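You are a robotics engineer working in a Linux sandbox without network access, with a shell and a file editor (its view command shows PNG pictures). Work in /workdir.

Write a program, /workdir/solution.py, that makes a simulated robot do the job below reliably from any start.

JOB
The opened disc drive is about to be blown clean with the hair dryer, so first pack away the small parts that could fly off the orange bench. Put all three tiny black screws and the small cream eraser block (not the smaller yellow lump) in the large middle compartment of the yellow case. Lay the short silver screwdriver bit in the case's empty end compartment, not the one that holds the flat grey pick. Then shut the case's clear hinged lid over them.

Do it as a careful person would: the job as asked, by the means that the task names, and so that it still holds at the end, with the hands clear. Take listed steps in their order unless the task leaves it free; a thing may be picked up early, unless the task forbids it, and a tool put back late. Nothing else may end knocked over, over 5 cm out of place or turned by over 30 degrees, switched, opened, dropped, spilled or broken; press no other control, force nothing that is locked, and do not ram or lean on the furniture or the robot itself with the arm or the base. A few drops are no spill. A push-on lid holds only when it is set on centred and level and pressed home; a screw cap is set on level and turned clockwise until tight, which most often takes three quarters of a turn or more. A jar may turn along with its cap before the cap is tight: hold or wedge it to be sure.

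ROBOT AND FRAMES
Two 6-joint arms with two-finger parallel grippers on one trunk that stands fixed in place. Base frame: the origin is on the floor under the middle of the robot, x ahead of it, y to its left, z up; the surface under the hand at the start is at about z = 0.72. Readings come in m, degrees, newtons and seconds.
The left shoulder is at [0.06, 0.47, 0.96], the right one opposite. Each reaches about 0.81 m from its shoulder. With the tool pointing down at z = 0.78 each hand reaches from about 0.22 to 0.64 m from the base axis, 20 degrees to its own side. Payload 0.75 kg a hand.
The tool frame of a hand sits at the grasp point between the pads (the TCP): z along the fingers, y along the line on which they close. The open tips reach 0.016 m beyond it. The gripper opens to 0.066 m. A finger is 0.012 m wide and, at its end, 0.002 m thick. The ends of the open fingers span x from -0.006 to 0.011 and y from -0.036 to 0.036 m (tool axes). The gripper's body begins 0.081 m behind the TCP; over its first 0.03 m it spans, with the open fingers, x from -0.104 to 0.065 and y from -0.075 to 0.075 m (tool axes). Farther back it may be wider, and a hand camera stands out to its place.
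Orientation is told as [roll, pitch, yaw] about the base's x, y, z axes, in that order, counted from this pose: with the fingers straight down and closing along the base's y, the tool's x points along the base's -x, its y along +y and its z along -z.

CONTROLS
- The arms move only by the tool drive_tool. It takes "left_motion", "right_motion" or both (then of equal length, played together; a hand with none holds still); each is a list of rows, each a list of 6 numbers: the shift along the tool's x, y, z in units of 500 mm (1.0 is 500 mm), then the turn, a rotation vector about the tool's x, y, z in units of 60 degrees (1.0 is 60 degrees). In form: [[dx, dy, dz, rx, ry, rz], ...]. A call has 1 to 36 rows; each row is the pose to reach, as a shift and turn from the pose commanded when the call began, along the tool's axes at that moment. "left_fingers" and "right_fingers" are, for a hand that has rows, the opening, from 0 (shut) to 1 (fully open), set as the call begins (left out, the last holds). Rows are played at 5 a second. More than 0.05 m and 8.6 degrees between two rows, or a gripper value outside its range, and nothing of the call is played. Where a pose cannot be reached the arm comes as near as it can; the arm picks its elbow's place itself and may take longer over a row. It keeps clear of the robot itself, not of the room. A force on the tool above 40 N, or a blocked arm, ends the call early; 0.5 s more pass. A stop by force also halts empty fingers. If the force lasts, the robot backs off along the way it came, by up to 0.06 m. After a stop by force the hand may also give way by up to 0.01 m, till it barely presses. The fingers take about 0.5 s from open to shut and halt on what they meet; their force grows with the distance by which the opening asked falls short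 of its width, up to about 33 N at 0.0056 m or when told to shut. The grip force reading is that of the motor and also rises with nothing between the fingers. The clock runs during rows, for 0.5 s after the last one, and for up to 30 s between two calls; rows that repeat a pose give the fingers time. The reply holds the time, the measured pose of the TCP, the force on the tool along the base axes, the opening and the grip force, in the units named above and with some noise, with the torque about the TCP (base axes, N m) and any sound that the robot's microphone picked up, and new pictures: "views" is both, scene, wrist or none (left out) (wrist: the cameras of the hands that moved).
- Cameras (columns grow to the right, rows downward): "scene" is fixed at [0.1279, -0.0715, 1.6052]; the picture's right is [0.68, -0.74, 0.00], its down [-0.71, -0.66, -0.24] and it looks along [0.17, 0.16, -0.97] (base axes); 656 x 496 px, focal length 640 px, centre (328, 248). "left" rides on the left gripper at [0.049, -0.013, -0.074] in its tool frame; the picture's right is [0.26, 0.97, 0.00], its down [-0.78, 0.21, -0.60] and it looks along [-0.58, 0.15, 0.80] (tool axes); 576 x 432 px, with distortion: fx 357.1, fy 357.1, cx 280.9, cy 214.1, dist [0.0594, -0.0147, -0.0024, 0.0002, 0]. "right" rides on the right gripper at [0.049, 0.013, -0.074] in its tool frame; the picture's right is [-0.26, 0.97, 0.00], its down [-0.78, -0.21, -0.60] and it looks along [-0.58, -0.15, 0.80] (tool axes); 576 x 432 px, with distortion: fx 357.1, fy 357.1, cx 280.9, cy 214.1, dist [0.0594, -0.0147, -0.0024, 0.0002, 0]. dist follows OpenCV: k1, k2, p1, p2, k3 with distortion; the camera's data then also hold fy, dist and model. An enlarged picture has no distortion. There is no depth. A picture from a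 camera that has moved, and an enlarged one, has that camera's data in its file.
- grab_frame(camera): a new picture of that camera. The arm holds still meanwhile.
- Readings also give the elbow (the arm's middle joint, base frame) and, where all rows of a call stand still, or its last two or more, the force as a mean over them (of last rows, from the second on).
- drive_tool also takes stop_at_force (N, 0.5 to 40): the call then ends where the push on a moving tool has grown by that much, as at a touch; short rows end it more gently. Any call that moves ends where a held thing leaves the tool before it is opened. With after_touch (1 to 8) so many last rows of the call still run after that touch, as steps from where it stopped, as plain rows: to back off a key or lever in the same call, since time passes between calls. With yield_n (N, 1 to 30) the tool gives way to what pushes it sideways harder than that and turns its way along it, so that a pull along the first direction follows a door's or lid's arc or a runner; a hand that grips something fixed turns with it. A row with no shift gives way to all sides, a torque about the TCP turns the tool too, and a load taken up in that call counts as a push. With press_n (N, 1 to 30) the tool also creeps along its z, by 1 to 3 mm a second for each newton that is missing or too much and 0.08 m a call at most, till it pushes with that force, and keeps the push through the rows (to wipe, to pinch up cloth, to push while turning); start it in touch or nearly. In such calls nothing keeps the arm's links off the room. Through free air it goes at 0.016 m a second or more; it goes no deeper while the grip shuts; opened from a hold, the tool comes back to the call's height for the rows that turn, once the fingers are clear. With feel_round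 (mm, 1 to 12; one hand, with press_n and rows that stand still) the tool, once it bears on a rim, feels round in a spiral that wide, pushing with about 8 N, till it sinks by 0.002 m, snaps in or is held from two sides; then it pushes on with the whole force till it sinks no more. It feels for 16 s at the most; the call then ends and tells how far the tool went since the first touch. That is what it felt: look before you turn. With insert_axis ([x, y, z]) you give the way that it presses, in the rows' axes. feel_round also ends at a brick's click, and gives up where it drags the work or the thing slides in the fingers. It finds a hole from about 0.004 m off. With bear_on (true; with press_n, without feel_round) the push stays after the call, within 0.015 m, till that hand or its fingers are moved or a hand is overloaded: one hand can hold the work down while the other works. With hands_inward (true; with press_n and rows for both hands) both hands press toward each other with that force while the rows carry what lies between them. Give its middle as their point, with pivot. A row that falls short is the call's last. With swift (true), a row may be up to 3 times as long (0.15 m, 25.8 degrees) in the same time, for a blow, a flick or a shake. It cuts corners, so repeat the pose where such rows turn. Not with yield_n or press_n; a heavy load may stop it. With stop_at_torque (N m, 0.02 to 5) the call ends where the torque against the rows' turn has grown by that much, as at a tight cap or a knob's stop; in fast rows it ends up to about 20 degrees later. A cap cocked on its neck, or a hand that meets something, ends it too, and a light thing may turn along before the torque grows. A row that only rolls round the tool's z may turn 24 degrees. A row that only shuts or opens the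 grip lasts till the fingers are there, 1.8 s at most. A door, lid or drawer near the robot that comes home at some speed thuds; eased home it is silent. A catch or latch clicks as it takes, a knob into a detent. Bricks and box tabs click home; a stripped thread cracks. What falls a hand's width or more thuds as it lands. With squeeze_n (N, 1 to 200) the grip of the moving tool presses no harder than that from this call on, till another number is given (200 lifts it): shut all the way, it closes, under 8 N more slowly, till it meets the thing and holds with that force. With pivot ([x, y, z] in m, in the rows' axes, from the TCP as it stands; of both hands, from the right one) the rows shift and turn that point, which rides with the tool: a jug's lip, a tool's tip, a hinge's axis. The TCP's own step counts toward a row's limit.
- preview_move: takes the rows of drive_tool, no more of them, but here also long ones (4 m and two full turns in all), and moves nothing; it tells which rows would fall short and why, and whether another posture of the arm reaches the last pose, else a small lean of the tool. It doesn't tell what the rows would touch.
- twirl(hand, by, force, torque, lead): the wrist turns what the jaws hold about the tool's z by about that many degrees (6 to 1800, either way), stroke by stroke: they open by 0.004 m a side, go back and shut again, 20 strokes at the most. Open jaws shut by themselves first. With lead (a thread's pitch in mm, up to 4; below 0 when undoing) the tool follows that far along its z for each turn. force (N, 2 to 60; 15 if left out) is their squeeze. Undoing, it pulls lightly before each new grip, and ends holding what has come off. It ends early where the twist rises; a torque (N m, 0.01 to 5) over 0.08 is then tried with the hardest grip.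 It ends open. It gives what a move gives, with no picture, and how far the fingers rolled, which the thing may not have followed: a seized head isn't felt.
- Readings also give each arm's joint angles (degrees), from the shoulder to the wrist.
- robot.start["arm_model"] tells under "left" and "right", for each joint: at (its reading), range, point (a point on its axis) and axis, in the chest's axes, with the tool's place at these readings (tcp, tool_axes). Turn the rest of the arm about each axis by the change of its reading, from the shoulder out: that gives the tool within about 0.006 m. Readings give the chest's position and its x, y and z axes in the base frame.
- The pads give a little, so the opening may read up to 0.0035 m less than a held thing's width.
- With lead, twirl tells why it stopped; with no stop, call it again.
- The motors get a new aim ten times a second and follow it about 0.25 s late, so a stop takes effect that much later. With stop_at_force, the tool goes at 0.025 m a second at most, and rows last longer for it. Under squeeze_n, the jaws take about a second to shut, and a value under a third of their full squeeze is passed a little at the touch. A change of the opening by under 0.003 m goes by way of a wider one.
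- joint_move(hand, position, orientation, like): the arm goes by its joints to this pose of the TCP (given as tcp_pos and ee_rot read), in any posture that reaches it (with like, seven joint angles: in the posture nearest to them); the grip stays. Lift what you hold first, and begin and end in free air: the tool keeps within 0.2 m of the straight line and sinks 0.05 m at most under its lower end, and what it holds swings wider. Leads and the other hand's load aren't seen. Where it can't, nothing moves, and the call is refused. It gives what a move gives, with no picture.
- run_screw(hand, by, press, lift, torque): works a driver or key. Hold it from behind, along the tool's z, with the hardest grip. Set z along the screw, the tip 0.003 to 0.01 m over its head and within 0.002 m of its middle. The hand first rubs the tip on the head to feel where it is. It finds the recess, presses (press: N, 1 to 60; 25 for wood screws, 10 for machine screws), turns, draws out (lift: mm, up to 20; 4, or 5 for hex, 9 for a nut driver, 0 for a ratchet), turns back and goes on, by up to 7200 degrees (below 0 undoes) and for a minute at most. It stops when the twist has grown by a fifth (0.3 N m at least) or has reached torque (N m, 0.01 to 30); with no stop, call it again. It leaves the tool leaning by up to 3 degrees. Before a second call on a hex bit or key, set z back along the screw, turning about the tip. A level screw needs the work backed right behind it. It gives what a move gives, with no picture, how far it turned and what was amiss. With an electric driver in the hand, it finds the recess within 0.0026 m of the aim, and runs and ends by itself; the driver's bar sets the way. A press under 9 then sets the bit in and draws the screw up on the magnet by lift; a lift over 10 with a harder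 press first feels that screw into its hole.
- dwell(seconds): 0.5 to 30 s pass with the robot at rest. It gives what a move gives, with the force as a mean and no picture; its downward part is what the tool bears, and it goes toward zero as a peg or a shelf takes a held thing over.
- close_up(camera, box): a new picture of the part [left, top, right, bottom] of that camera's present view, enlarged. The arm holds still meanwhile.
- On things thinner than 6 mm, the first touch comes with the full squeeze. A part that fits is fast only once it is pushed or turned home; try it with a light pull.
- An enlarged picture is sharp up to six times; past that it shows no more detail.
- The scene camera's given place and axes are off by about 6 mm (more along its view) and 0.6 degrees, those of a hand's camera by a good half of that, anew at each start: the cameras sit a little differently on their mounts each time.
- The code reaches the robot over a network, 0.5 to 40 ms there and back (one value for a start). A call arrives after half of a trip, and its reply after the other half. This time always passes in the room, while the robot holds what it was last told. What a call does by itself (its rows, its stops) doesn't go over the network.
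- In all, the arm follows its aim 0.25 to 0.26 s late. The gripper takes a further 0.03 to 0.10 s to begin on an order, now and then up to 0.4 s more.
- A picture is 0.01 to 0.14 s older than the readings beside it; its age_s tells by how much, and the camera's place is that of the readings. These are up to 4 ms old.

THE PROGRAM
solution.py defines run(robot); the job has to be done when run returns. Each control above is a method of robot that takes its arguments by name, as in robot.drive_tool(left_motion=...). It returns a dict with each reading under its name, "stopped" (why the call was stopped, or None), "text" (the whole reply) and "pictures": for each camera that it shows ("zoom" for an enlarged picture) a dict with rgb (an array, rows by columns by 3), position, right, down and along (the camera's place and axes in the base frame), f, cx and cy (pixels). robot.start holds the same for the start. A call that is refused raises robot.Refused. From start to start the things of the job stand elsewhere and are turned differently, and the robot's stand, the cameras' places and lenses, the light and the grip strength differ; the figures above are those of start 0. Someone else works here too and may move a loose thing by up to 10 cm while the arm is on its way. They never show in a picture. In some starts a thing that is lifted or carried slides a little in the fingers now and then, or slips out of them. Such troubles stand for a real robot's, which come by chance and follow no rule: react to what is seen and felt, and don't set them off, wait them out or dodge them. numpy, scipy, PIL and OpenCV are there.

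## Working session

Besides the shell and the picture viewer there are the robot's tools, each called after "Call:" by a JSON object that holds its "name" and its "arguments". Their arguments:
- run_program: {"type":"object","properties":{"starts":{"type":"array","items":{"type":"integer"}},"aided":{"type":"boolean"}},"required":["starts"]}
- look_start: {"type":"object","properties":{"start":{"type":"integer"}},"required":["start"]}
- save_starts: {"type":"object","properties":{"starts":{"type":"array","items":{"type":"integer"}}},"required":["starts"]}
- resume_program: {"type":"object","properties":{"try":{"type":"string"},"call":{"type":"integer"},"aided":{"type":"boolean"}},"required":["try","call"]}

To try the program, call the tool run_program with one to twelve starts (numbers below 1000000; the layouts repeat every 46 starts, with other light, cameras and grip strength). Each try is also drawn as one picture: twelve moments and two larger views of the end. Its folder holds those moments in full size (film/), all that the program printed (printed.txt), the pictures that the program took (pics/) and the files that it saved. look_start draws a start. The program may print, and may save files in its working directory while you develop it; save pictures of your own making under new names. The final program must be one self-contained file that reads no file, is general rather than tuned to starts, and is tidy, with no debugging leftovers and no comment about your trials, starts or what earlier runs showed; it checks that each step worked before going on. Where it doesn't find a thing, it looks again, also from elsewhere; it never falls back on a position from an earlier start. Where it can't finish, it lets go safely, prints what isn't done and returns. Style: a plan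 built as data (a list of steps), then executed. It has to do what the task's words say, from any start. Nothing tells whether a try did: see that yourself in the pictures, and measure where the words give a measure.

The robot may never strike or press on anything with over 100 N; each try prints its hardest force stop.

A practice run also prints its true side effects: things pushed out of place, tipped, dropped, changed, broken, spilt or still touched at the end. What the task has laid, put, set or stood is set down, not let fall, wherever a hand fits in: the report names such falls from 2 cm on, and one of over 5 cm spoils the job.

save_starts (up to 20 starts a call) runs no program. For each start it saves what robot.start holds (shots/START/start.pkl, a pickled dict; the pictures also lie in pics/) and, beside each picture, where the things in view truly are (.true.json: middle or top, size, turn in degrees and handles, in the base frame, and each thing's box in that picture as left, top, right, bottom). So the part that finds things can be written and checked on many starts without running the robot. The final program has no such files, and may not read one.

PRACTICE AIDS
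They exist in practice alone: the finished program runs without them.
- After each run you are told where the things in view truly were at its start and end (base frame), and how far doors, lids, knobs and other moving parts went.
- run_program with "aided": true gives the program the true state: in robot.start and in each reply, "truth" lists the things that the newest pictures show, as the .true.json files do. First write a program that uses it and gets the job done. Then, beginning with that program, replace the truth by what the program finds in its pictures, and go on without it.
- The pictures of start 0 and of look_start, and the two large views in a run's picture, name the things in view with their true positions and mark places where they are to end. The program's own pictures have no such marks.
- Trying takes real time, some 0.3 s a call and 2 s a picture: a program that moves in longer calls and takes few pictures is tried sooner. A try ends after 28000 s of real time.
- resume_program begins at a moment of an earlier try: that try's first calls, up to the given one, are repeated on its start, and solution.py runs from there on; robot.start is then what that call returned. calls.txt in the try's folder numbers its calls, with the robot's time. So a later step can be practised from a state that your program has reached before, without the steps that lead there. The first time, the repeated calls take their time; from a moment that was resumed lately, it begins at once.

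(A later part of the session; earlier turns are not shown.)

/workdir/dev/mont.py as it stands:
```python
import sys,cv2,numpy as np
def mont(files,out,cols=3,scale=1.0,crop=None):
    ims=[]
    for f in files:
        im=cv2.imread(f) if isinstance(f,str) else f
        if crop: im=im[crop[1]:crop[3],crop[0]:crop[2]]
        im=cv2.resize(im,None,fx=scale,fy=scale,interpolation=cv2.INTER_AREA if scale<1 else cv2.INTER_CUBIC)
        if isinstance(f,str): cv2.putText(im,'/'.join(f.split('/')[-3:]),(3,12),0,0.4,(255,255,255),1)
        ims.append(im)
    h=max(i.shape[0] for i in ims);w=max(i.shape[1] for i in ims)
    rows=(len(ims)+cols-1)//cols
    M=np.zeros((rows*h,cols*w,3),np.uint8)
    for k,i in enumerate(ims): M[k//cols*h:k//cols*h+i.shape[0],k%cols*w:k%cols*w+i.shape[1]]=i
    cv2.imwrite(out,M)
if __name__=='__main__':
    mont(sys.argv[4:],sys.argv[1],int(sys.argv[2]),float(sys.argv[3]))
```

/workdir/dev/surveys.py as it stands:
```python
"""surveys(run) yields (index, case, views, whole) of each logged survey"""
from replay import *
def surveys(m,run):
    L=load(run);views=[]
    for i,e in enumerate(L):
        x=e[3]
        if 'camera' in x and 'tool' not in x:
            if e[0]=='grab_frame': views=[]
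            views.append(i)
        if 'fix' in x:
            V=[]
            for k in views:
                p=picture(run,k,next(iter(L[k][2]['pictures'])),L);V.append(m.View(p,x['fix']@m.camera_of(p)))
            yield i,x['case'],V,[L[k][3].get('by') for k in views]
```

```bash
cd /workdir && cat parts/70_job.py
```

```text
# ---------------------------------------------------------------- the job

WORK_MIDDLE, WORK_HALF = (0.45, 0.0), (0.27, 0.46)
SEARCH_RADIUS = 0.4
MOST_MISSES = 3
SQUEEZE = 16


class Job:
    def __init__(self, robot):
        self.link = Link(robot)
        self.arms = {side: Arm(self.link, side) for side in ("left", "right")}
        self.scene_fix = None
        self.room = None
        self.parts = []
        self.missed = []
        self.tried = []
        self.taken, self.laid = Counter(), Counter()

    # ---- moving about

    def travel(self, arm, goal, gap, tolerance=6 * MM):
        """Take the empty hand to a pose; the fingers are set once they are well above the bench."""
        routes = list(high_routes(arm, goal))
        route = choose_route(arm, self.room, routes, min(gap, arm.gap)) if self.room else routes[0]
        if route is None:
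            raise Trouble(f"the {arm.side} hand has no free way")
        if norm(tip_of(route[0]) - arm.tip()) > 12 * MM:
            arm.move(route[:1], 20 * MM, 12 * MM)
        if norm(tip_of(route[-2]) - tip_of(goal)) > MM:
            arm.move(route[1:-1], gap=gap)
            arm.move([goal], 20 * MM, tolerance)
        else:
            arm.move(route[1:-1], tolerance=tolerance, gap=gap)

    def park(self, but=None):
        for arm in self.arms.values():
            home = pose([0.28, 0.4 * np.sign(arm.shoulder[1]), 0.98], DOWN)
            if arm is not but and norm(arm.tip() - tip_of(home)) > 40 * MM:
                self.travel(arm, home, FULL_GAP, 20 * MM)

    def carry_over(self, arm, goals, width):
        """Carry a held part to above the first of the poses to which a way is free; returns that pose."""
        for goal in goals:
            route = choose_route(arm, self.room, low_routes(arm, self.room.case, raised(goal, CARRY_HEIGHT)), width)
            if route:
                for station in route:
                    arm.move([station], 20 * MM, 5 * MM)
                return goal
        raise Trouble(f"the {arm.side} hand has no free way with its load")

    # ---- looking

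    def scene_view(self, box=None):
        picture = self.link.picture("scene", box)
        return View(picture, (np.eye(4) if self.scene_fix is None else self.scene_fix) @ camera_of(picture))

    def locate_case(self, whole):
        """The case and a close view of it; the first time, the camera's place is corrected to make it lie level."""
        guess = spot_case(whole)
        if guess is None:
            raise Trouble("the yellow case is not in view")
        close = self.scene_view(zoom_box(whole, square_round(guess[:3, 3], 85 * MM)))
        first = self.scene_fix is None
        spread = np.r_[20 * MM, 20 * MM, np.array([20 * MM, 0.6 * DEG, 0.6 * DEG]) * (1 if first else 0.01), 5 * DEG]
        fits = [fit_case(close, guess @ pose(rotation=turn(2, angle)), spread, 10 * MM, np.arange(-4, 5, 2) * DEG)
                for angle in (0, np.pi)]
        found, pieces = max(fits, key=lambda fit: inside_match(close, fit[0]))
        if len(pieces) < 40:
            raise Trouble("the rim of the case does not show")
        case = on_bench(found[:2, 3], yaw_of(found))
        if first:
            self.scene_fix = case @ invert(found)
            whole.camera, close.camera = self.scene_fix @ whole.camera, self.scene_fix @ close.camera
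        return case, close

    def bench_views(self, whole, case):
        """Enlarged views that cover the bench round the case."""
        size = np.array(whole.rgb.shape[1::-1])
        count = int(whole.pixel_size(case[:3, 3]) / (0.65 * MM)) + 1
        points = carry(on_bench(WORK_MIDDLE), plane_grid(*WORK_HALF, 20 * MM, 0)).reshape(-1, 3)
        tiles = np.unique(whole.project(points[norm(points - case[:3, 3]) < SEARCH_RADIUS]) * count // size, axis=0)
        boxes = [np.r_[np.maximum(tile * size / count - 4, 0), np.minimum((tile + 1) * size / count + 4, size)]
                 for tile in tiles if 0 <= tile.min() and tile.max() < count]
        return [self.scene_view([int(edge) for edge in box]) for box in boxes]

    def survey(self):
        """Map the bench with both arms out of the way."""
        self.park()
        whole = self.scene_view()
        case, close = self.locate_case(whole)
        lid_view = self.scene_view(zoom_box(whole, lid_corners(case, *np.arange(0, 181, 30) * DEG)))
        patch = Patch(self.bench_views(whole, case), on_bench(WORK_MIDDLE), *WORK_HALF, 0.5 * MM)
        self.room = Room(case, measure_lid(lid_view, case), patch, whole)
        self.parts = parts_beside(patch, whole, case, self.room.lid_angle) + parts_inside(close, case)

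    def shoot_case(self, arm, posture):
        """A shot of the case from the viewpoint that comes nearest to a posture of the arm."""
        case = self.room.case
        frames, _ = viewpoints(arm, case[:3, 3])
        frame = frames[norm(arm.joints_for(frames) - posture).argmin()] if len(frames) else arm.tool_at(posture)
        self.travel(arm, frame, FULL_GAP, 15 * MM)
        view, joints = arm.look(square_round(case[:3, 3], 85 * MM))
        found, pieces = fit_case(view, case, np.r_[[30 * MM] * 3, [6 * DEG] * 3], 55 * MM,
                                 np.arange(-14, 15, 2) * DEG, np.arange(0.91, 1.1, 0.03))
        if len(pieces) <= 25:
            raise Trouble("the rim of the case does not show")
        return Shot(view, joints, trace_rim(view, found, MM))

    def calibrate(self, side):
        """Find the errors of an arm's readings from six views of the case's rim; three more are in reserve."""
        arm, case, shots = self.arms[side], self.room.case, []
        self.park(but=arm)
        arm.errors = np.zeros_like(arm.errors)
        postures = arm.joints_for(viewpoints(arm, case[:3, 3])[0])
        if len(postures) < 9:
            raise Trouble(f"the {side} camera cannot get near the case")
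        postures = postures[spread_out(postures * [2, 2, 1, 2, 2, 1], int(np.abs(postures[:, 5]).argmin()), 9)]
        for posture in [*sorted(postures[:6], key=lambda joints: -joints[5]), *postures[6:]]:
            with suppress(Trouble):
                shots.append(self.shoot_case(arm, posture))
                fit_errors(arm, case, shots, 2.0)
            if len(shots) == 6:
                break
        if len(shots) < 5 or refine_errors(arm, case, shots) < 5:
            raise Trouble(f"the {side} camera's views of the case do not agree")
        self.park()
        if norm(self.locate_case(self.scene_view())[0][:3, 3] - case[:3, 3]) > 3 * MM:
            raise Trouble("the case has moved meanwhile")

    def look_from_hand(self, arm, frame, target):
        """Add what a hand camera sees round a point to the known parts."""
        self.park(but=arm)
        self.travel(arm, frame, FULL_GAP, 15 * MM)
        view, _ = arm.look(square_round(target, 90 * MM))
        patch = Patch([view], on_bench(target), 0.12, 0.12, 0.3 * MM)
        found = parts_beside(patch, view, self.room.case, self.room.lid_angle)
        if norm(target - self.room.case[:3, 3]) < MM:
            found += parts_inside(view, self.room.case)
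        self.parts += [part for part in found if not any(map(part.matches, self.parts))]

    def lookouts(self, target, count):
        """Arms and poses for looks at a point, the first from straight above."""
        options = [(arm, frame, toward) for arm in self.arms.values() for frame, toward in zip(*viewpoints(arm, target))
                   if toward[2] > 0.8]
        ways = np.array([toward for _, _, toward in options])
        for k in spread_out(ways, int(ways[:, 2].argmax()), count) if options else ():
            yield *options[k][:2], target

    def search(self, enough, widely):
        """Look into the case with the hands, and then over the bench round it, until enough has been seen."""
        middle = self.room.case[:3, 3]
        targets = carry(on_bench(WORK_MIDDLE), plane_grid(0.15, 0.3, 0.15, 0)).reshape(-1, 3) if widely else ()
        targets = sorted((target for target in targets if not self.room.is_built_up(target)),
                         key=lambda target: norm(target - middle))
        for lookout in itertools.chain(self.lookouts(middle, 3), *(self.lookouts(target, 1) for target in targets)):
            if enough():
                return
            with suppress(Trouble):
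                self.look_from_hand(*lookout)

    def find_again(self, arm, part):
        """The part as the hand camera sees it from close by."""
        half = part.kind.length / 2 + 25 * MM
        view, _ = arm.look(square_round(part.centre, half))
        patch = Patch([view], on_bench(part.centre), half + 10 * MM, half + 10 * MM, 0.2 * MM, part.in_case)
        for other in sorted(patch.parts(), key=lambda other: norm(other.centre - part.centre)):
            if other.kind is part.kind and norm(other.centre - part.centre) < (5 * MM if part.in_case else 14 * MM):
                if part.kind is SCREW:
                    other, likeness = fit_screw(view, replace(other, yaw=part.yaw))
                else:
                    likeness = np.cos(4 * wrap(other.yaw - part.yaw, np.pi)) * (np.cos(other.yaw - part.yaw) ** 2 > 0.5)
                if likeness > 0.65:
                    return replace(other, yaw=part.yaw + wrap(other.yaw - part.yaw, np.pi))
        raise Trouble(f"the {part.kind.name} is not where it was seen")

    def sight_case(self, arm):
        """The case as the hand camera sees it from close by."""
        view, _ = arm.look(carry(self.room.case, CASE_CORNERS))
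        inside = Patch([view], shifted(self.room.case, UP * (RIM - PART_HEIGHT / 2)), 62 * MM, 34 * MM, MM)
        bench_showing = np.sum((inside.morph(inside.tint, cv2.MORPH_OPEN, 6 * MM) > 0.26) & inside.clear)
        view.clear[:] = 1
        spread = np.r_[2 * MM, 2 * MM, 0.5 * MM, 0.2 * DEG, 0.2 * DEG, 1.5 * DEG]
        found, pieces = refine_case(view, self.room.case, spread, trace_rim(view, self.room.case, 4 * MM))
        if len(pieces) < 8 or bench_showing > 250:
            raise Trouble("the case is not where it was seen")
        return found

    # ---- handling a part

    def approach(self, part, spot):
        """Bring an open hand over a part; the grip is chosen anew if it lies otherwise than it seemed from afar."""
        self.room.take_out(part)
        for _ in range(3):
            grip = plan_grip(self.arms.values(), self.room, part, spot, self.tried)
            self.tried.append(grip.touching())
            self.park(but=grip.arm)
            self.travel(grip.arm, backed_off(grip.touching(), HOVER), grip.width + GRASP_ROOM, 3.5 * MM)
            part = self.find_again(grip.arm, part)
            if part.upright == grip.part.upright and abs(part.yaw - grip.part.yaw) < 15 * DEG:
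                return replace(grip, part=part)
            self.tried.pop()
        raise Trouble(f"the views of the {part.kind.name} do not agree")

    def straddle(self, grip):
        """Feel for the surface on both sides of the part and bring the open fingers to the height of the grip."""
        arm, touching = grip.arm, grip.touching()
        arm.move([backed_off(touching, 13 * MM)], 6 * MM, 2.5 * MM)
        arm.move([shifted(touching, UP * 4.5 * MM)], 3 * MM, np.array([1.5, 1.5, 2.5]) * MM)
        arm.feel_down(touching, 6 * MM, 2.5 * MM)
        grip.surface = arm.tip()[2] - tip_of(touching)[2]
        if grip.surface > 6.5 * MM:
            raise Trouble(f"the fingers do not get down beside the {grip.part.kind.name}")
        if grip.part.upright:
            arm.move([grip.holding()], 3 * MM, np.array([1.3, 1.3, 1.0]) * MM)

    def check_hold(self, grip):
        if not grip.arm.holds_something() or not -4.5 * MM < grip.arm.read("finger_gap") - grip.width < 3 * MM:
            raise Trouble(f"the {grip.part.kind.name} is not properly in the fingers")

    def lift(self, grip):
        arm, part = grip.arm, grip.part
        if part.kind is SCREW:
            arm.nip(pressing=not part.upright)
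        else:
            arm.set_fingers(0, 6, pressing=True, squeeze_n=SQUEEZE)
        self.taken[part.kind] += 1
        arm.move([raised(grip.holding(), CARRY_HEIGHT, True)], 6 * MM, 5 * MM)
        self.check_hold(grip)

    def lay(self, grip, spot):
        arm = grip.arm
        release = self.carry_over(arm, plan_releases(grip, self.room, spot)[0][:12], grip.width)
        release = self.sight_case(arm) @ invert(self.room.case) @ shifted(release, UP * max(grip.surface, 0))
        arm.move([raised(release, RIM + 5 * MM + grip.height)], 5 * MM, np.array([1.2, 1.2, 2.5]) * MM)
        self.check_hold(grip)
        arm.glide([release], 3 * MM)
        tip, goal = arm.tip(), tip_of(release)
        if norm((tip - goal)[:2]) > 6 * MM or tip[2] > max(goal[2], BENCH_Z + RIM) + 3 * MM:
            raise Trouble(f"the {grip.part.kind.name} does not go into its compartment")
        arm.let_go()
        self.laid[grip.part.kind] += 1
        arm.glide([raised(release, CARRY_HEIGHT)], 4 * MM)

    def put_back(self, grip):
        """Set down what the fingers hold, if possible where it came from."""
        arm, grasp = grip.arm, grip.holding()
        with suppress(Trouble):
            if norm(arm.tip() - tip_of(grasp)) > 50 * MM:
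                arm.move([raised(arm.tool(), CARRY_HEIGHT)], 6 * MM)
                self.carry_over(arm, [raised(grasp, CARRY_HEIGHT, True)], arm.read("finger_gap"))
            arm.move([backed_off(grasp, 8 * MM)], 6 * MM)
        with suppress(Trouble):
            arm.feel_down(arm.tool(), arm.tip()[2] - BENCH_Z)

    def transfer(self, part, spot):
        try:
            grip = self.approach(part, spot)
        except Trouble:
            self.missed.append(part)
            raise
        self.straddle(grip)
        try:
            self.lift(grip)
            self.lay(grip, spot)
        except Trouble:
            if grip.arm.holds_something():
                self.put_back(grip)
            grip.arm.let_go()
            raise

    # ---- the steps

    def loose(self, kind):
        """Parts that are still to be packed, the surest first, without those that the hands keep missing."""
        misses = {part: sum(map(part.matches, self.missed)) for part in self.parts}
        parts = [part for part in self.parts if part.kind is kind and not part.packed and misses[part] < MOST_MISSES]
        return sorted(parts, key=lambda part: part.doubt + 0.3 * misses[part])

    def show_in_case(self, kind, number):
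        return min(sum(part.kind is kind and part.packed for part in self.parts), self.taken[kind]) >= number

    def are_gone(self, kind, number):
        return len(self.loose(kind)) <= len(kind.spots) - number

    def are_packed(self, kind, number):
        """A part that has been laid in the case may be hidden by a rib or a wall; it counts if it is nowhere else."""
        return self.show_in_case(kind, number) or (self.laid[kind] >= number and self.are_gone(kind, number))

    def dismiss_look_alikes(self, kind):
        """With all parts of a kind in the case, whatever else looks like one is something different."""
        if self.show_in_case(kind, len(kind.spots)):
            self.missed += MOST_MISSES * self.loose(kind)

    def pack(self, kind, number):
        self.dismiss_look_alikes(kind)
        self.search(lambda: self.loose(kind) or self.show_in_case(kind, number), widely=True)
        if self.loose(kind) and not (self.show_in_case(kind, number) and self.are_gone(kind, number)):
            self.transfer(self.loose(kind)[0], kind.spots[number - 1])
            self.survey()
            self.search(lambda: self.show_in_case(kind, number), widely=False)
        if not self.are_packed(kind, number):
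            raise Trouble(f"the {kind.name} is not in its compartment")
        self.tried = []
        self.dismiss_look_alikes(kind)

    def check_contents(self, kind):
        number = len(kind.spots)
        self.search(lambda: self.show_in_case(kind, number), widely=True)
        if not self.are_packed(kind, number):
            self.pack(kind, number)

    def shut_lid(self):
        arm, arc = plan_lid_push(list(self.arms.values()), self.room)
        self.park(but=arm)
        self.travel(arm, arc[0], 0, 3 * MM)
        clicks, self.room.lid_angle = self.link.clicks, 0.0
        arm.glide(arc[1:], 5 * MM)
        for firmness in (4 * MM, 10 * MM):
            if self.link.clicks == clicks:
                arm.feel_down(arc[-1], 15 * MM, firmness)
        caught = self.link.clicks > clicks or arm.tip()[2] < tip_of(arc[-1])[2] + 4 * MM
        arm.glide([raised(arc[-1], 45 * MM)], 5 * MM)
        self.survey()
        if not caught or self.room.lid_angle > 12 * DEG:
            raise Trouble("the lid has not caught")


@dataclass(frozen=True)
class Step:
    what: str
    action: Callable
    arguments: tuple = ()
    tries: int = 3


PLAN = [
    Step("map the bench", Job.survey),
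    Step("calibrate the left arm", Job.calibrate, ("left",)),
    Step("calibrate the right arm", Job.calibrate, ("right",)),
    Step("put the first screw in the middle compartment", Job.pack, (SCREW, 1), tries=15),
    Step("put the second screw in the middle compartment", Job.pack, (SCREW, 2), tries=15),
    Step("put the third screw in the middle compartment", Job.pack, (SCREW, 3), tries=15),
    Step("put the eraser in the middle compartment", Job.pack, (ERASER, 1), tries=10),
    Step("lay the bit in the empty end compartment", Job.pack, (BIT, 1), tries=10),
    Step("check that the screws are still in the case", Job.check_contents, (SCREW,), tries=15),
    Step("check that the eraser is still in the case", Job.check_contents, (ERASER,), tries=8),
    Step("check that the bit is still in the case", Job.check_contents, (BIT,), tries=8),
    Step("shut the lid", Job.shut_lid),
    Step("take the hands clear", Job.park),
]


def carry_out(job, step):
    """Whether the step worked; after each failure the arms withdraw and the bench is mapped anew."""
    for _ in range(step.tries):
        try:
            step.action(job, *step.arguments)
            return True
        except Trouble as trouble:
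            print(f"Could not {step.what} at this attempt: {trouble}.")
        with suppress(Trouble):
            job.survey()
    return False


def run(robot):
    job = Job(robot)
    for number, step in enumerate(PLAN):
        if not carry_out(job, step):
            print("Not done: " + "; ".join(left.what for left in PLAN[number:]) + ".")
            return
    print("The screws, the eraser and the bit are packed and the lid is shut.")
```

View /workdir/view/a.png

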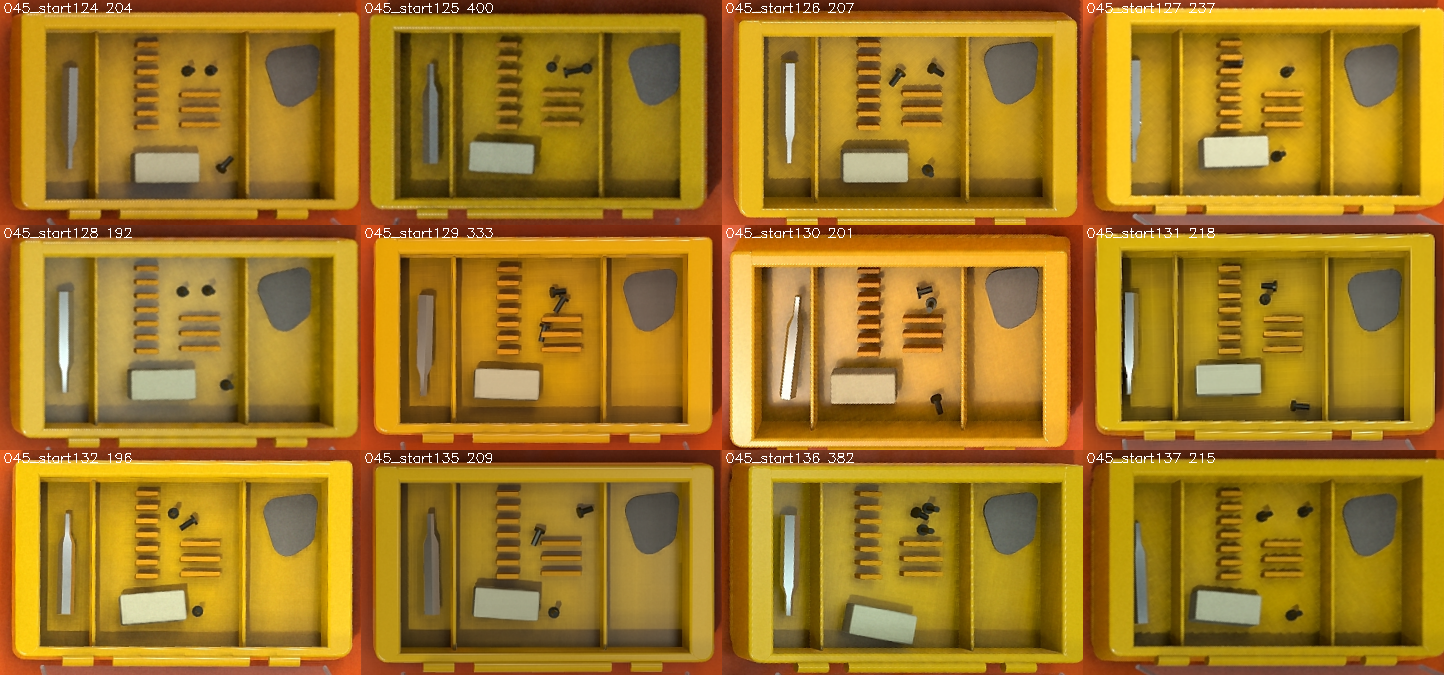

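```bash
cd /workdir && cat dev/end.py; cat dev/show.py; for s in 125 129 136; do echo == $s; cat runs/045_start$s/printed.txt | cut -c1-200 | head -30; ls runs/045_start$s; done
```

```text
"""end.py glob [cols]: the case in the last two surveys (before and after the lid)"""
import sys;sys.path.insert(0,'/workdir/dev')
from replay import *
from surveys import surveys
from mont import mont
m=module();ims=[]
for run in sorted(glob.glob('/workdir/runs/'+sys.argv[1])):
    V=[(i,case,views[1]) for i,case,views,by in surveys(m,run)]
    for i,case,v in (V[-2:] if os.environ.get('BOTH') else V[-2:-1]):
        im=np.ascontiguousarray(v.sample(m.carry(case,m.plane_grid(.072,.045,.0004,.0065)))[0][::-1,:,::-1].astype(np.uint8))
        cv2.putText(im,f'{os.path.basename(run)} {i}',(3,12),0,.45,(255,255,255));ims.append(im)
mont(ims,'/workdir/view/a.png',int(sys.argv[2]) if sys.argv[2:] else 4,1);print(len(ims))
"""show.py run cols scale  idx|by ... : montage of the program's pictures with projected fingertips and case rim"""
import sys;sys.path.insert(0,'/workdir/dev')
from replay import *
from mont import mont
m=module()
def draw(run,i,L,marks=True):
    v=view(m,run,i,L);x=L[i][3];im=np.ascontiguousarray(v.rgb[...,::-1].astype(np.uint8))
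    def dots(P,c):
        for u in v.project(P):
            if np.abs(u).max()<5000: cv2.circle(im,tuple(int(round(a)) for a in u),2,c,-1)
    if marks and 'tool' in x:
        dots(m.carry(x['tool'],[[.008,s*x['gap']/2,.0163] for s in (1,-1)]),(0,255,0))
        if x.get('case') is not None: dots(m.carry(x['case'],m.RIM_MIDDLES),(255,0,0))
    if marks and 'centre' in x: dots([x['centre']+np.array([np.cos(x['yaw']),np.sin(x['yaw']),0])*d for d in ((0,) if x['kind']=='screw' else (-.02,0,.02))],(255,255,0))
    cv2.putText(im,f"{os.path.basename(rundir(run))[4:]} {i} {x.get('by')}",(4,22),0,0.75,(255,255,255),2);return im
if __name__=='__main__':
    ims=[]
    for run in sorted(glob.glob('/workdir/runs/'+sys.argv[1])):
        L=load(run)
        for a in sys.argv[4:]:
            ims+=[draw(run,i,L,not os.environ.get('RAW')) for i in ([int(a)] if a.isdigit() else [i for i,e in enumerate(L) if e[3].get('by')==a and 'camera' in e[3]])]
    mont(ims,'/workdir/view/a.png',int(sys.argv[2]),float(sys.argv[3]));print(len(ims))
== 125
Could not put the second screw in the middle compartment at this attempt: the screw is not in its compartment.
Could not put the third screw in the middle compartment at this attempt: no arm can take the screw where it lies.
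Could not put the third screw in the middle compartment at this attempt: no arm can take the screw where it lies.
Could not put the third screw in the middle compartment at this attempt: no arm can take the screw where it lies.
Could not put the third screw in the middle compartment at this attempt: no arm can take the screw where it lies.
Could not put the third screw in the middle compartment at this attempt: no arm can take the screw where it lies.
The screws, the eraser and the bit are packed and the lid is shut.
calls.txt
dev.txt
film
film.png
log.pkl
pics
printed.txt
solution.py
== 129
Could not put the second screw in the middle compartment at this attempt: the screw is not in its compartment.
Could not put the third screw in the middle compartment at this attempt: the screw is not where it was seen.
Could not put the third screw in the middle compartment at this attempt: the screw is not where it was seen.
Could not put the third screw in the middle compartment at this attempt: the screw is not where it was seen.
Could not put the third screw in the middle compartment at this attempt: the screw is not where it was seen.
The screws, the eraser and the bit are packed and the lid is shut.
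calls.txt
dev.txt
film
film.png
log.pkl
pics
printed.txt
solution.py
== 136
Could not put the second screw in the middle compartment at this attempt: the screw is not in its compartment.
Could not put the second screw in the middle compartment at this attempt: the left fingers feel nothing between them.
Could not put the third screw in the middle compartment at this attempt: the screw is not where it was seen.
Could not put the third screw in the middle compartment at this attempt: the screw is not where it was seen.
Could not put the third screw in the middle compartment at this attempt: the screw is not where it was seen.
Could not put the eraser in the middle compartment at this attempt: the eraser is not where it was seen.
The screws, the eraser and the bit are packed and the lid is shut.
calls.txt
dev.txt
film
film.png
log.pkl
pics
printed.txt
solution.py
```

```bash
cd /workdir && cat parts/30_parts.py
```

```text
# ---------------------------------------------------------------- the small parts

PART_HEIGHT = 7 * MM
EMPTY_END, MIDDLE = 0, 1
# The head and the shank of a screw: radius, start and end.
SCREW_SECTIONS = np.array([[2.25, 0, 1.2], [1.15, 1.2, 6.4]]) * MM


@dataclass(frozen=True)
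class Kind:
    """A kind of part, with its compartment and a spot for each piece (x and y in mm, turn in degrees)."""
    name: str
    length: float
    width: float
    compartment: int
    spots: tuple


SCREW = Kind("screw", 4.5 * MM, 4.5 * MM, MIDDLE, ((10, 19, 0), (0, 19, 0), (10, -18, 0)))
ERASER = Kind("eraser", 26 * MM, 12 * MM, MIDDLE, ((-12, -19, 0),))
BIT = Kind("bit", 40 * MM, 7 * MM, EMPTY_END, ((-45.7, -1, 90),))


@dataclass(eq=False)
class Part:
    kind: Kind
    centre: np.ndarray
    yaw: float
    in_case: bool
    doubt: float
    upright: bool
    packed: bool = False

    def matches(self, other, leeway=4 * MM):
        return self.kind is other.kind and norm(self.centre - other.centre) < self.kind.length / 2 + leeway


class Patch:
    """The orange bench or the case's yellow floor, drawn from above out of one or more views."""

    def __init__(self, views, frame, half_x, half_y, step, in_case=False):
        self.step, self.in_case = step, in_case
        self.grid = carry(frame, plane_grid(half_x, half_y, step, PART_HEIGHT / 2 + FLOOR * in_case))
        rgb, self.clear = views[0].sample(self.grid)
        for view in views[1:]:
            more, clear = view.sample(self.grid)
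            rgb[clear] = more[clear]
            self.clear |= clear
        self.red, green, blue = channels(rgb, 0.35 * MM / step)
        weak = blue if in_case else green
        self.tint = (self.red - weak) / (self.red + weak + 50)
        # The bare bench looks paler where it gleams.
        self.bare = (self.tint > np.interp(self.red, (170, 230), (0.18, 0.1))) & (blue < 1.12 * green + 3)
        self.yellow = is_yellow(self.red, green, blue)
        # A very slanting view draws the outlines of the parts out.
        sight = views[0].camera[:3, 3] - frame[:3, 3]
        self.smear = PART_HEIGHT * max(norm(sight[:2]) / sight[2] - 0.8, 0)

    def morph(self, image, operation, size):
        cells = round(size / self.step) | 1
        return cv2.morphologyEx(image.astype(np.float32), operation, np.ones((cells, cells), np.uint8))

    def surface_tint(self, size):
        return 0.6 if self.in_case else self.morph(self.tint, cv2.MORPH_CLOSE, size)

    def bare_share(self, cells, distance):
        """How much of a ring round a blob is bare bench."""
        reach = round(distance / self.step)
        window = tuple(slice(max(index.min() - reach, 0), index.max() + reach + 1) for index in cells)
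        hull = cv2.convexHull(np.c_[cells[1] - window[1].start, cells[0] - window[0].start].astype(np.int32))
        away = ndimage.distance_transform_edt(cv2.fillConvexPoly(np.ones_like(self.red[window], np.uint8), hull, 0))
        ring = (np.rint(away) == reach) & self.clear[window]
        return self.bare[window][ring].sum() / max(ring.sum(), 1)

    def blobs(self, mask):
        """Cells and bounding rectangles of the small blobs of a mask that are wholly in view and lie apart."""
        labels, _ = ndimage.label(mask | ~self.clear, np.ones((3, 3)))
        for cells in ndimage.value_indices(labels, ignore_value=0).values():
            if (5 * MM ** 2 < len(cells[0]) * self.step ** 2 < 700 * MM ** 2 and self.clear[cells].all()
                    and (self.in_case or self.bare_share(cells, 3 * MM) > 0.75)):
                xy, length, width, yaw = bounding_rectangle(self.grid[cells])
                yield cells, xy, length + self.step, width + self.step, yaw

    def part(self, kind, cells, xy, yaw, doubt):
        clutter = 1 if self.in_case else 1 - self.bare_share(cells, 12 * MM)
        return Part(kind, np.r_[xy, self.grid[0, 0, 2]], yaw, self.in_case, doubt + clutter, kind is SCREW)

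    def screws(self):
        shade = self.red / np.maximum(self.morph(self.red, cv2.MORPH_CLOSE, 10 * MM), 1)
        dark, darkest = (0.52, 0.3) if self.in_case else (0.72, 0.38)
        tinted = 0.63 if self.in_case else np.maximum(1.25 - shade, 0.63)
        black = (shade < dark) & (self.tint < tinted * self.surface_tint(10 * MM))
        for cells, xy, length, width, yaw in self.blobs(black):
            if length < 14 * MM + self.smear and 1.8 * MM < width < 8 * MM and shade[cells].min() < darkest:
                yield self.part(SCREW, cells, xy, yaw, shade[cells].min())

    def pale_parts(self):
        surface = self.surface_tint(25 * MM)
        broad = self.morph(~self.bare, cv2.MORPH_OPEN, 24 * MM) > 0
        for share in (0.5, 0.3, 0.15) if self.in_case else (0.5,):
            for cells, xy, length, width, yaw in self.blobs((self.tint < np.maximum(share * surface, 0.08)) & ~broad):
                fill = np.sum(~self.yellow[cells] | self.in_case) * self.step ** 2 / (length * width)
                if 22 * MM < length < 35 * MM + self.smear and 10 * MM < width < 22 * MM + self.smear and fill > 0.7:
                    yield self.part(ERASER, cells, xy, yaw, abs(length / ERASER.length - 1))
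                if 25 * MM < length < 47 * MM + self.smear and 2.5 * MM < width < 10 * MM + self.smear and fill > 0.35:
                    yield self.part(BIT, cells, xy, yaw, abs(length / BIT.length - 1))

    def parts(self):
        found = [*self.screws(), *self.pale_parts()]
        return [part for k, part in enumerate(found) if not any(part.matches(other, 2 * MM) for other in found[:k])]


def parts_beside(patch, view, case, lid_angle):
    """The parts on the bench; an edge of the clear lid looks like the bit and is left out."""
    edges = view.ground(view.project(carry(lid_frame(case, lid_angle), LID_EDGES)), patch.grid[0, 0, 2])
    return [part for part in patch.parts()
            if part.doubt < 0.75 and block_distance(carry(invert(case), part.centre), CASE_CORNERS[[0, -1]]) > 0
            and not (part.kind is BIT and np.sum(norm(edges - part.centre) < 6 * MM))]


def parts_inside(view, case):
    """The parts that lie in their compartments, and screws that lie in another one."""
    parts = Patch([view], case, 57 * MM, 34 * MM, 0.25 * MM, in_case=True).parts()
    for part in parts:
        part.packed = np.searchsorted(DIVIDERS, carry(invert(case), part.centre)[0]) == part.kind.compartment
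    return [part for part in parts if part.packed or part.kind is SCREW]


def screw_shape(upright, yaw):
    """Points round the head and round the shank of a screw that stands on its head or lies on its side."""
    ring = turn(2, np.arange(0, 360, 30) * DEG)[:, 0]
    shape = np.array([np.vstack([ring * radius + UP * z for z in ends]) for radius, *ends in SCREW_SECTIONS])
    if not upright:
        shape = (shape - UP * 1.5 * MM) @ (turn(2, yaw) @ turn(1, 100 * DEG)).T
    return shape - UP * (shape[..., 2].min() + PART_HEIGHT / 2)


def fit_screw(view, screw):
    """The screw in the posture and at the place in which its outline suits a close view best, and how well.

    One that lies with its shank toward the camera looks as if it stood, so its known posture is favoured.
    """
    patch = Patch([view], on_bench(screw.centre), 14 * MM, 14 * MM, 0.125 * MM, screw.in_case)
    grey, dark = (values / np.percentile(values, 70) for values in (patch.tint, patch.red))
    black = np.clip(np.maximum(1.6 - 2 * grey, 2.4 - 6 * dark), 0, 1) * patch.clear
    half, fits = round(10 * MM / patch.step), []
    for upright, yaw in [(True, screw.yaw)] + [(False, yaw) for yaw in np.arange(0, 360, 10) * DEG]:
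        outline = np.zeros((2 * half + 1, 2 * half + 1), np.float32)
        for points in view.ground(view.project(screw.centre + screw_shape(upright, yaw)), screw.centre[2]):
            cells = np.rint((points - screw.centre)[:, :2] / patch.step + half).astype(np.int32)
            cv2.fillConvexPoly(outline, cv2.convexHull(cells), 1)
        scores = cv2.matchTemplate(black.astype(np.float32), outline, cv2.TM_CCOEFF_NORMED)
        _, score, _, (column, row) = cv2.minMaxLoc(scores)
        fits.append((replace(screw, centre=patch.grid[row + half, column + half], yaw=yaw, upright=upright), score))
    return max(fits, key=lambda fit: fit[1] + (0.02 if screw.upright else -0.1) * fit[0].upright)
```

```bash
cd /workdir && cat parts/60_grips.py; cat dev/t_in.py; cat dev/surveys.py; cat dev/replay.py
```

```text
# ---------------------------------------------------------------- choosing poses and routes

TRAVEL_HEIGHT = 135 * MM
CARRY_HEIGHT = 32 * MM
HOVER = 40 * MM
GRASP_ROOM = 11 * MM
RELEASE_ROOM = 3.5 * MM
# A standing screw is taken by its shank, this far over the bench: pinched at the rim of its flat head, it shoots off.
SHANK_HOLD = 2.8 * MM


@dataclass(eq=False)
class Grip:
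    """A way to hold a part: the angle from its length to the fingers' width, and the hand's lean.

    The surface is how much higher than expected the fingers have felt the bench.
    """
    arm: Arm
    part: Part
    across: float
    pitch: float
    roll: float
    surface: float = 0.0

    @property
    def width(self):
        crosswise = self.part.kind is ERASER and abs(np.cos(np.ravel(self.across)[0])) < 0.7
        return self.part.kind.length if crosswise else self.part.kind.width

    @property
    def rotation(self):
        return hand_rotation(self.part.yaw + self.across, self.pitch, self.roll)

    @property
    def height(self):
        """How far over the part's underside the fingers take it."""
        least = resting_height(self.rotation, self.width + GRASP_ROOM)
        over_head = SHANK_HOLD + 1.6 * MM * np.abs(np.sin(self.pitch))
        return np.maximum(least + 0.4 * MM, over_head) if self.part.upright else least

    def touching(self):
        """The pose in which the open fingers stand on the bench on both sides of the part."""
        return pose_round(self.part.centre, self.rotation, resting_height(self.rotation, self.width + GRASP_ROOM))

    def holding(self):
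        return pose_round(self.part.centre, self.rotation, self.height + self.surface)


def hand_rotation(yaw, pitch, roll):
    return turn(2, yaw) @ turn(0, roll) @ turn(1, pitch) @ DOWN


def leanings(yaws):
    """Yaw, pitch and roll of all hand orientations to try, and how awkward each is."""
    yaw, pitch, roll = (values.ravel() for values in
                        np.meshgrid(yaws, np.arange(-50, 41, 5) * DEG, np.arange(-20, 21, 5) * DEG))
    return yaw, pitch, roll, ((pitch - 3 * DEG) / (22 * DEG)) ** 2 + (roll / (9 * DEG)) ** 2


def backed_off(frames, distance):
    return shifted(frames, -frames[..., :3, 2] * np.asarray(distance)[..., None])


def raised(frames, height, along_tool=False):
    """The poses with the fingertips at least at that height over the bench."""
    rise = np.maximum(BENCH_Z + height - tip_of(frames)[..., 2], 0)
    return backed_off(frames, rise / -frames[..., 2, 2]) if along_tool else shifted(frames, UP * rise[..., None])


def bite_offset(rotation):
    """Where along the fingers' ends a part is taken: toward their lower corner."""
    return -5 * MM * rotation[..., 2, 0]


def resting_height(rotation, gap):
    """How far that place lies over the lowest corner of the fingers."""
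    return ((5.5 * MM - np.abs(bite_offset(rotation))) * np.abs(rotation[..., 2, 0])
            + (gap / 2 + MM) * np.abs(rotation[..., 2, 1]))


def pose_round(centre, rotation, height):
    """Poses with the fingers round a part, at a height over its underside."""
    bite = centre + np.multiply.outer(height - PART_HEIGHT / 2, UP)
    return pose_for_tip(bite - rotation[..., 0] * bite_offset(rotation)[..., None], rotation)


def pose_costs(arm, room, stations, gap, costs, wanted):
    """Costs of pose sequences with tight reach and tight room added; infinite where they fail or come too dear."""
    slack = arm.slack(stations).min(axis=0)
    elbow, spin = arm.joints_for(stations[0])[:, [2, 5]].T
    costs = costs + (45 * DEG / (elbow - 10 * DEG)) ** 2 + (spin / (160 * DEG)) ** 4
    costs = np.where(slack > 0, costs + 2 * np.maximum(1 - slack / (7 * DEG), 0) ** 2, np.inf)
    total = np.full(len(costs), np.inf)
    for batch in np.array_split(np.argsort(costs), len(costs) // 60 + 1):
        if not costs[batch[0]] < total.min() + 1:
            break
        free = room.clearance(stations[:, batch], gap).min(axis=0)
        tightness = 4 * np.maximum(1 - free / wanted, 0) ** 2 + 20 * (free < 0)
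        total[batch] = np.where(free > -wanted / 2, costs[batch] + tightness, np.inf)
    return total


def plan_releases(grip, room, spot):
    """Poses that lay a held part on a spot of the case's floor, best first, and their costs."""
    kind = grip.part.kind
    target = room.case @ pose([spot[0] * MM, spot[1] * MM, FLOOR + PART_HEIGHT / 2], turn(2, spot[2] * DEG))
    turns = np.arange(0, 360, 15 if kind is SCREW else 180) * DEG
    yaw, pitch, roll, costs = leanings(yaw_of(target) + grip.across + turns)
    tilt = np.hypot(pitch - grip.pitch, roll - grip.roll)
    costs = costs + (tilt / ((40 if kind is SCREW else 15) * DEG)) ** 2
    drops = np.arange(2, 14, 1.5)[:, None] * MM
    frames = pose_round(target[:3, 3], hand_rotation(yaw, pitch, roll), grip.height + drops).reshape(-1, 4, 4)
    costs = np.where(drops > np.sin(tilt) * kind.length / 2 + MM, costs + drops / (3 * MM), np.inf).ravel()
    stations = np.array([frames, raised(frames, CARRY_HEIGHT), raised(frames, TRAVEL_HEIGHT)])
    costs = pose_costs(grip.arm, room, stations, grip.width + RELEASE_ROOM, costs, 2 * MM)
    order = np.argsort(costs)[:np.isfinite(costs).sum()]
    return frames[order], costs[order]


def plan_grip(arms, room, part, spot, tried):
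    """The best grip with which one arm can both take the part and lay it on the spot."""
    options = []
    for arm, first in itertools.product(arms, (0, np.pi / 2) if part.kind is ERASER else (0,)):
        *angles, costs = leanings(first + np.arange(0, 360, 15 if part.kind is SCREW else 180) * DEG)
        grips = Grip(arm, part, *angles)
        frames = grips.touching()
        # Leaning toward its camera, the hand sees the part at a flat angle.
        costs = costs + (np.minimum(grips.pitch + 10 * DEG, 0) / (14 * DEG)) ** 2
        if part.kind is SCREW and not part.upright:
            costs = 2 * costs + 8 * np.sin(grips.across) ** 2
        for frame in tried:
            costs = costs + 3 * (frames[:, :3, 0] @ frame[:3, 0] > 0.7)
        stations = np.array([frames, backed_off(frames, 0.4 * HOVER), raised(frames, TRAVEL_HEIGHT, True)])
        costs = pose_costs(arm, room, stations, grips.width + GRASP_ROOM, costs, 5 * MM)
        costs += first / 3 + 4 * norm(part.centre - arm.shoulder)
        for k in np.argsort(costs)[:1 if part.kind is SCREW else 8]:
            if np.isfinite(costs[k]):
                grip = Grip(arm, part, *(angle[k] for angle in angles))
                options += [(costs[k] + cost, grip) for cost in plan_releases(grip, room, spot)[1][:1]]
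    if not options:
        raise Trouble(f"no arm can take the {part.kind.name} where it lies")
    return min(options, key=lambda option: option[0])[1]


def behind_lid(case, angle, rotations, distance):
    """Poses of the shut hand at a distance from the back of the lid, with the fingertips near its free edge."""
    lid, contact = lid_frame(case, angle), np.array([0, 62 * MM, 2 * MM + distance])
    points = (hand_points(0) - TIP) @ np.swapaxes(lid[:3, :3].T @ rotations, -1, -2)
    over_lid = (points[..., 1] + contact[1] < LID_BLOCK[1, 1]) & (np.abs(points[..., 0]) < LID_BLOCK[1, 0])
    overlap = np.where(over_lid, -points[..., 2], 0).max(axis=-1)
    return pose_for_tip(carry(lid, contact) + overlap[:, None] * lid[:3, 2], rotations)


def plan_lid_push(arms, room):
    """The arm that swings the lid shut most easily, and its poses from behind the lid down to the rim."""
    yaw, pitch, roll, costs = leanings(yaw_of(room.case) + np.arange(0, 360, 15) * DEG)
    rotations = hand_rotation(yaw, pitch, roll)
    arcs = np.array([behind_lid(room.case, room.lid_angle, rotations, 16 * MM)]
                    + [behind_lid(room.case, angle, rotations, 0) for angle in np.linspace(room.lid_angle, 0, 12)])
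    approach, pressed = np.array([arcs[0], raised(arcs[0], TRAVEL_HEIGHT)]), shifted(arcs[-1:], -UP * 15 * MM)
    costs = np.array([pose_costs(arm, room, approach, 0, np.where(
        arm.slack(np.vstack([arcs, pressed])).min(axis=0) > DEG, costs, np.inf), 6 * MM) for arm in arms])
    if not np.isfinite(costs.min()):
        raise Trouble("no arm can get behind the lid")
    side, best = np.unravel_index(costs.argmin(), costs.shape)
    return arms[side], arcs[:, best]


def choose_route(arm, room, routes, gap):
    """The first of the routes with ample room, or else the roomiest one; None if all are blocked."""
    best_spare, best = -np.inf, None
    for route in routes:
        if arm.slack(np.array(route)).min() < -3 * DEG:
            continue
        frames = arm.path(route, 8 * MM)
        if arm.slack(frames).min() < -3 * DEG:
            continue
        tips = tip_of(frames)
        from_start = norm(tips - arm.tip())
        free = room.clearance(frames, gap)
        spare = (free - np.minimum(np.minimum(from_start, norm(tips - tips[-1])) / 4, 9 * MM)).min()
        if spare >= 0:
            return route
        if spare > best_spare and (free[from_start > 20 * MM] > -MM).all():
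            best_spare, best = spare, route
    return best


def leaned_into_reach(arm, frame):
    """The pose, with the fingers pointing as far outward as the arm needs to get their tips there."""
    tip = tip_of(frame)
    axis = unit(np.cross(tip - arm.shoulder, UP))
    leans = Rotation.from_rotvec(np.arange(0, 31, 3)[:, None] * DEG * axis).as_matrix()
    frames = pose_for_tip(tip, leans @ frame[:3, :3])
    return frames[np.argmax(arm.slack(frames) > 2 * DEG)]


def high_routes(arm, goal):
    """Ways for an empty hand over everything on the bench: straight ones, then ones that follow the joints."""
    firsts, lasts = ([raised(frame, TRAVEL_HEIGHT, along) for along in (False, True)] for frame in (arm.tool(), goal))
    firsts.append(leaned_into_reach(arm, firsts[0]))
    for straight, first, last in itertools.product((True, False), firsts, lasts):
        between = np.linspace(arm.joints_for(first), arm.joints_for(last), 2 if straight else 4)[1:-1]
        yield [first, *raised(arm.tool_at(between), TRAVEL_HEIGHT), last, goal]


def low_routes(arm, case, goal):
    """Ways close over the bench and round the lid, so that a part that slips cannot fall far.

    Those that come in straight from the case's front go first, as they cross no other compartment.
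    """
    detours = [[]]
    for x, front, back in itertools.product((-160, -110, 100), (55, 10), (-120, -180)):
        corners = [(0, back), (x, back), (x, front)]
        detours += [corners[k:] for k in range(3) if corners[k:] not in detours]
    first, last = arm.joints(), arm.joints_for(goal)
    for entry in ([(carry(invert(case), tip_of(goal))[0] / MM, 55)], []):
        lines = [np.array([arm.tip(), *(carry(case, [x * MM, y * MM, CARRY_HEIGHT]) for x, y in detour + entry),
                           tip_of(goal)]) for detour in detours]
        for line in sorted(lines, key=lambda points: norm(np.diff(points, axis=0)).sum()):
            covered = np.cumsum(norm(np.diff(line[:-1], axis=0)))[:, None]
            turned = arm.tool_at(first + covered / covered[-1:] * (last - first))
            yield [leaned_into_reach(arm, frame) for frame in pose_for_tip(line[1:-1], turned[:, :3, :3])] + [goal]


def viewpoints(arm, target):
    """Poses from which the hand camera sees a point between the open fingers, and the ways toward the camera."""
    yaw, pitch, roll, _ = leanings(np.arange(0, 360, 15) * DEG)
    rotations = hand_rotation(yaw, pitch, roll)
    toward = -rotations @ arm.mount[:3, 2]
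    to_tip = rotations @ (TIP - arm.mount[:3, 3])
    distance = (BENCH_Z + TRAVEL_HEIGHT - target[2] - to_tip[:, 2]) / np.maximum(toward[:, 2], 0.1)
    frames = pose_for_tip(target + toward * distance[:, None] + to_tip, rotations)
    usable = ((toward[:, 2] > 0.68) & (arm.slack(frames) > 14 * DEG) & (np.hypot(pitch, roll) < 33 * DEG)
              & (tip_of(frames)[:, 0] > TRUNK_BLOCK[1, 0] + 60 * MM)
              & (np.abs(backed_off(frames, HAND_LENGTH)[:, 1, 3]) < 0.38))
    return frames[usable], toward[usable]


def spread_out(features, first, count):
    """Indices of rows that lie far from each other."""
    chosen = [first]
    while len(chosen) < count:
        chosen.append(int(np.min([norm(features - features[k]) for k in chosen], axis=0).argmax()))
    return chosen


import sys;sys.path.insert(0,'/workdir/dev')
from replay import *
from surveys import surveys
from mont import mont
m=module();ims=[]
for run in sorted(glob.glob('/workdir/runs/'+sys.argv[1])):
    L=load(run);last=None;V=[(i,case,views[1]) for i,case,views,by in surveys(m,run)]
    V+=[(i,e[3]['case'],view(m,run,i,L)) for i,e in enumerate(L) if e[3].get('by')=='look_from_hand' and 'tool' in e[3] and m.norm(e[3]['points'].mean(0)-e[3]['case'][:3,3])<.001][:int(sys.argv[2])]
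    for i,case,v in V:
        ps=m.parts_inside(v,case);key=[(p.kind.name,p.packed) for p in ps]
        if key==last and 'tool' not in L[i][3]: continue
        last=key
        im=np.ascontiguousarray(v.sample(m.carry(case,m.plane_grid(.066,.04,.00033,.0065)))[0][::-1,:,::-1].astype(np.uint8))
        for p in ps:
            u=m.carry(m.invert(case),p.centre);c=(int((u[0]+.066)/.00033),int((.04-u[1])/.00033));cv2.circle(im,c,16,(255,0,0),1);cv2.putText(im,'%s%.2f'%(p.kind.name[0],p.doubt-1),(c[0]-15,c[1]-18),0,.4,(255,255,255))
        cv2.putText(im,f'{os.path.basename(run)} {i}',(3,12),0,.45,(0,0,255));ims.append(im)
mont(ims,'/workdir/view/a.png',4,1);print(len(ims))
"""surveys(run) yields (index, case, views, whole) of each logged survey"""
from replay import *
def surveys(m,run):
    L=load(run);views=[]
    for i,e in enumerate(L):
        x=e[3]
        if 'camera' in x and 'tool' not in x:
            if e[0]=='grab_frame': views=[]
            views.append(i)
        if 'fix' in x:
            V=[]
            for k in views:
                p=picture(run,k,next(iter(L[k][2]['pictures'])),L);V.append(m.View(p,x['fix']@m.camera_of(p)))
            yield i,x['case'],V,[L[k][3].get('by') for k in views]
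"""load(run) -> log with pictures; module(extra) -> program namespace with dev hooks; Replay(run) -> robot feeding logged replies"""
import pickle,glob,cv2,numpy as np,types,sys,os
def rundir(run): return sorted(glob.glob(f'/workdir/runs/{run}'))[0] if not run.startswith('/') else run
def picture(run,i,c,L):
    p=dict(L[i][2]['pictures'][c]);p['rgb']=cv2.imread(picfile(run,i,c,L))[...,::-1].copy();return p
def picfile(run,i,c,L): return sorted(glob.glob(f'{rundir(run)}/pics/*_{c}.png'),key=lambda f:int(os.path.basename(f).split('_')[0]))[sum(c in e[2]['pictures'] for e in L[:i])]
def load(run): return pickle.load(open(rundir(run)+'/log.pkl','rb'))
def module(*extra,wrap=True):
    src=''.join(open(f).read() for f in sorted(glob.glob('/workdir/parts/*.py')))+(open('/workdir/dev/wrap.py').read() if wrap else '')+''.join(open(e).read() for e in extra)
    fn=f'/tmp/devsrc{os.getpid()}.py';open(fn,'w').write(src);m=types.ModuleType('devsrc');sys.modules['devsrc']=m;exec(compile(src,fn,'exec'),m.__dict__);return m
class End(BaseException): pass
class Replay:
    class Refused(Exception): pass
    def __init__(s,run,until=None):
        s.run=run;s.L=load(run);s.i=0;s.until=until or len(s.L)-1;s.start=s.reply(0)
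    def reply(s,i):
        r=dict(s.L[i][2]);r['pictures']={c:picture(s.run,i,c,s.L) for c in r['pictures']};return r
    def __getattr__(s,name):
        def f(**kw):
            s.i+=1
            if s.i>s.until or s.L[s.i][0]!=name: raise End(s.i,name)
            return s.reply(s.i)
        return f
def view(m,run,i,L):
    c=next(iter(L[i][2]['pictures']));x=L[i][3];v=m.View(picture(run,i,c,L),x['camera'])
    if 'tool' in x: v.hide_fingers(x['tool'],x['gap'])
    return v
```

```bash
cd /workdir && python dev/t_in.py '045_start1[23][569]' 3
```

```text
38
```

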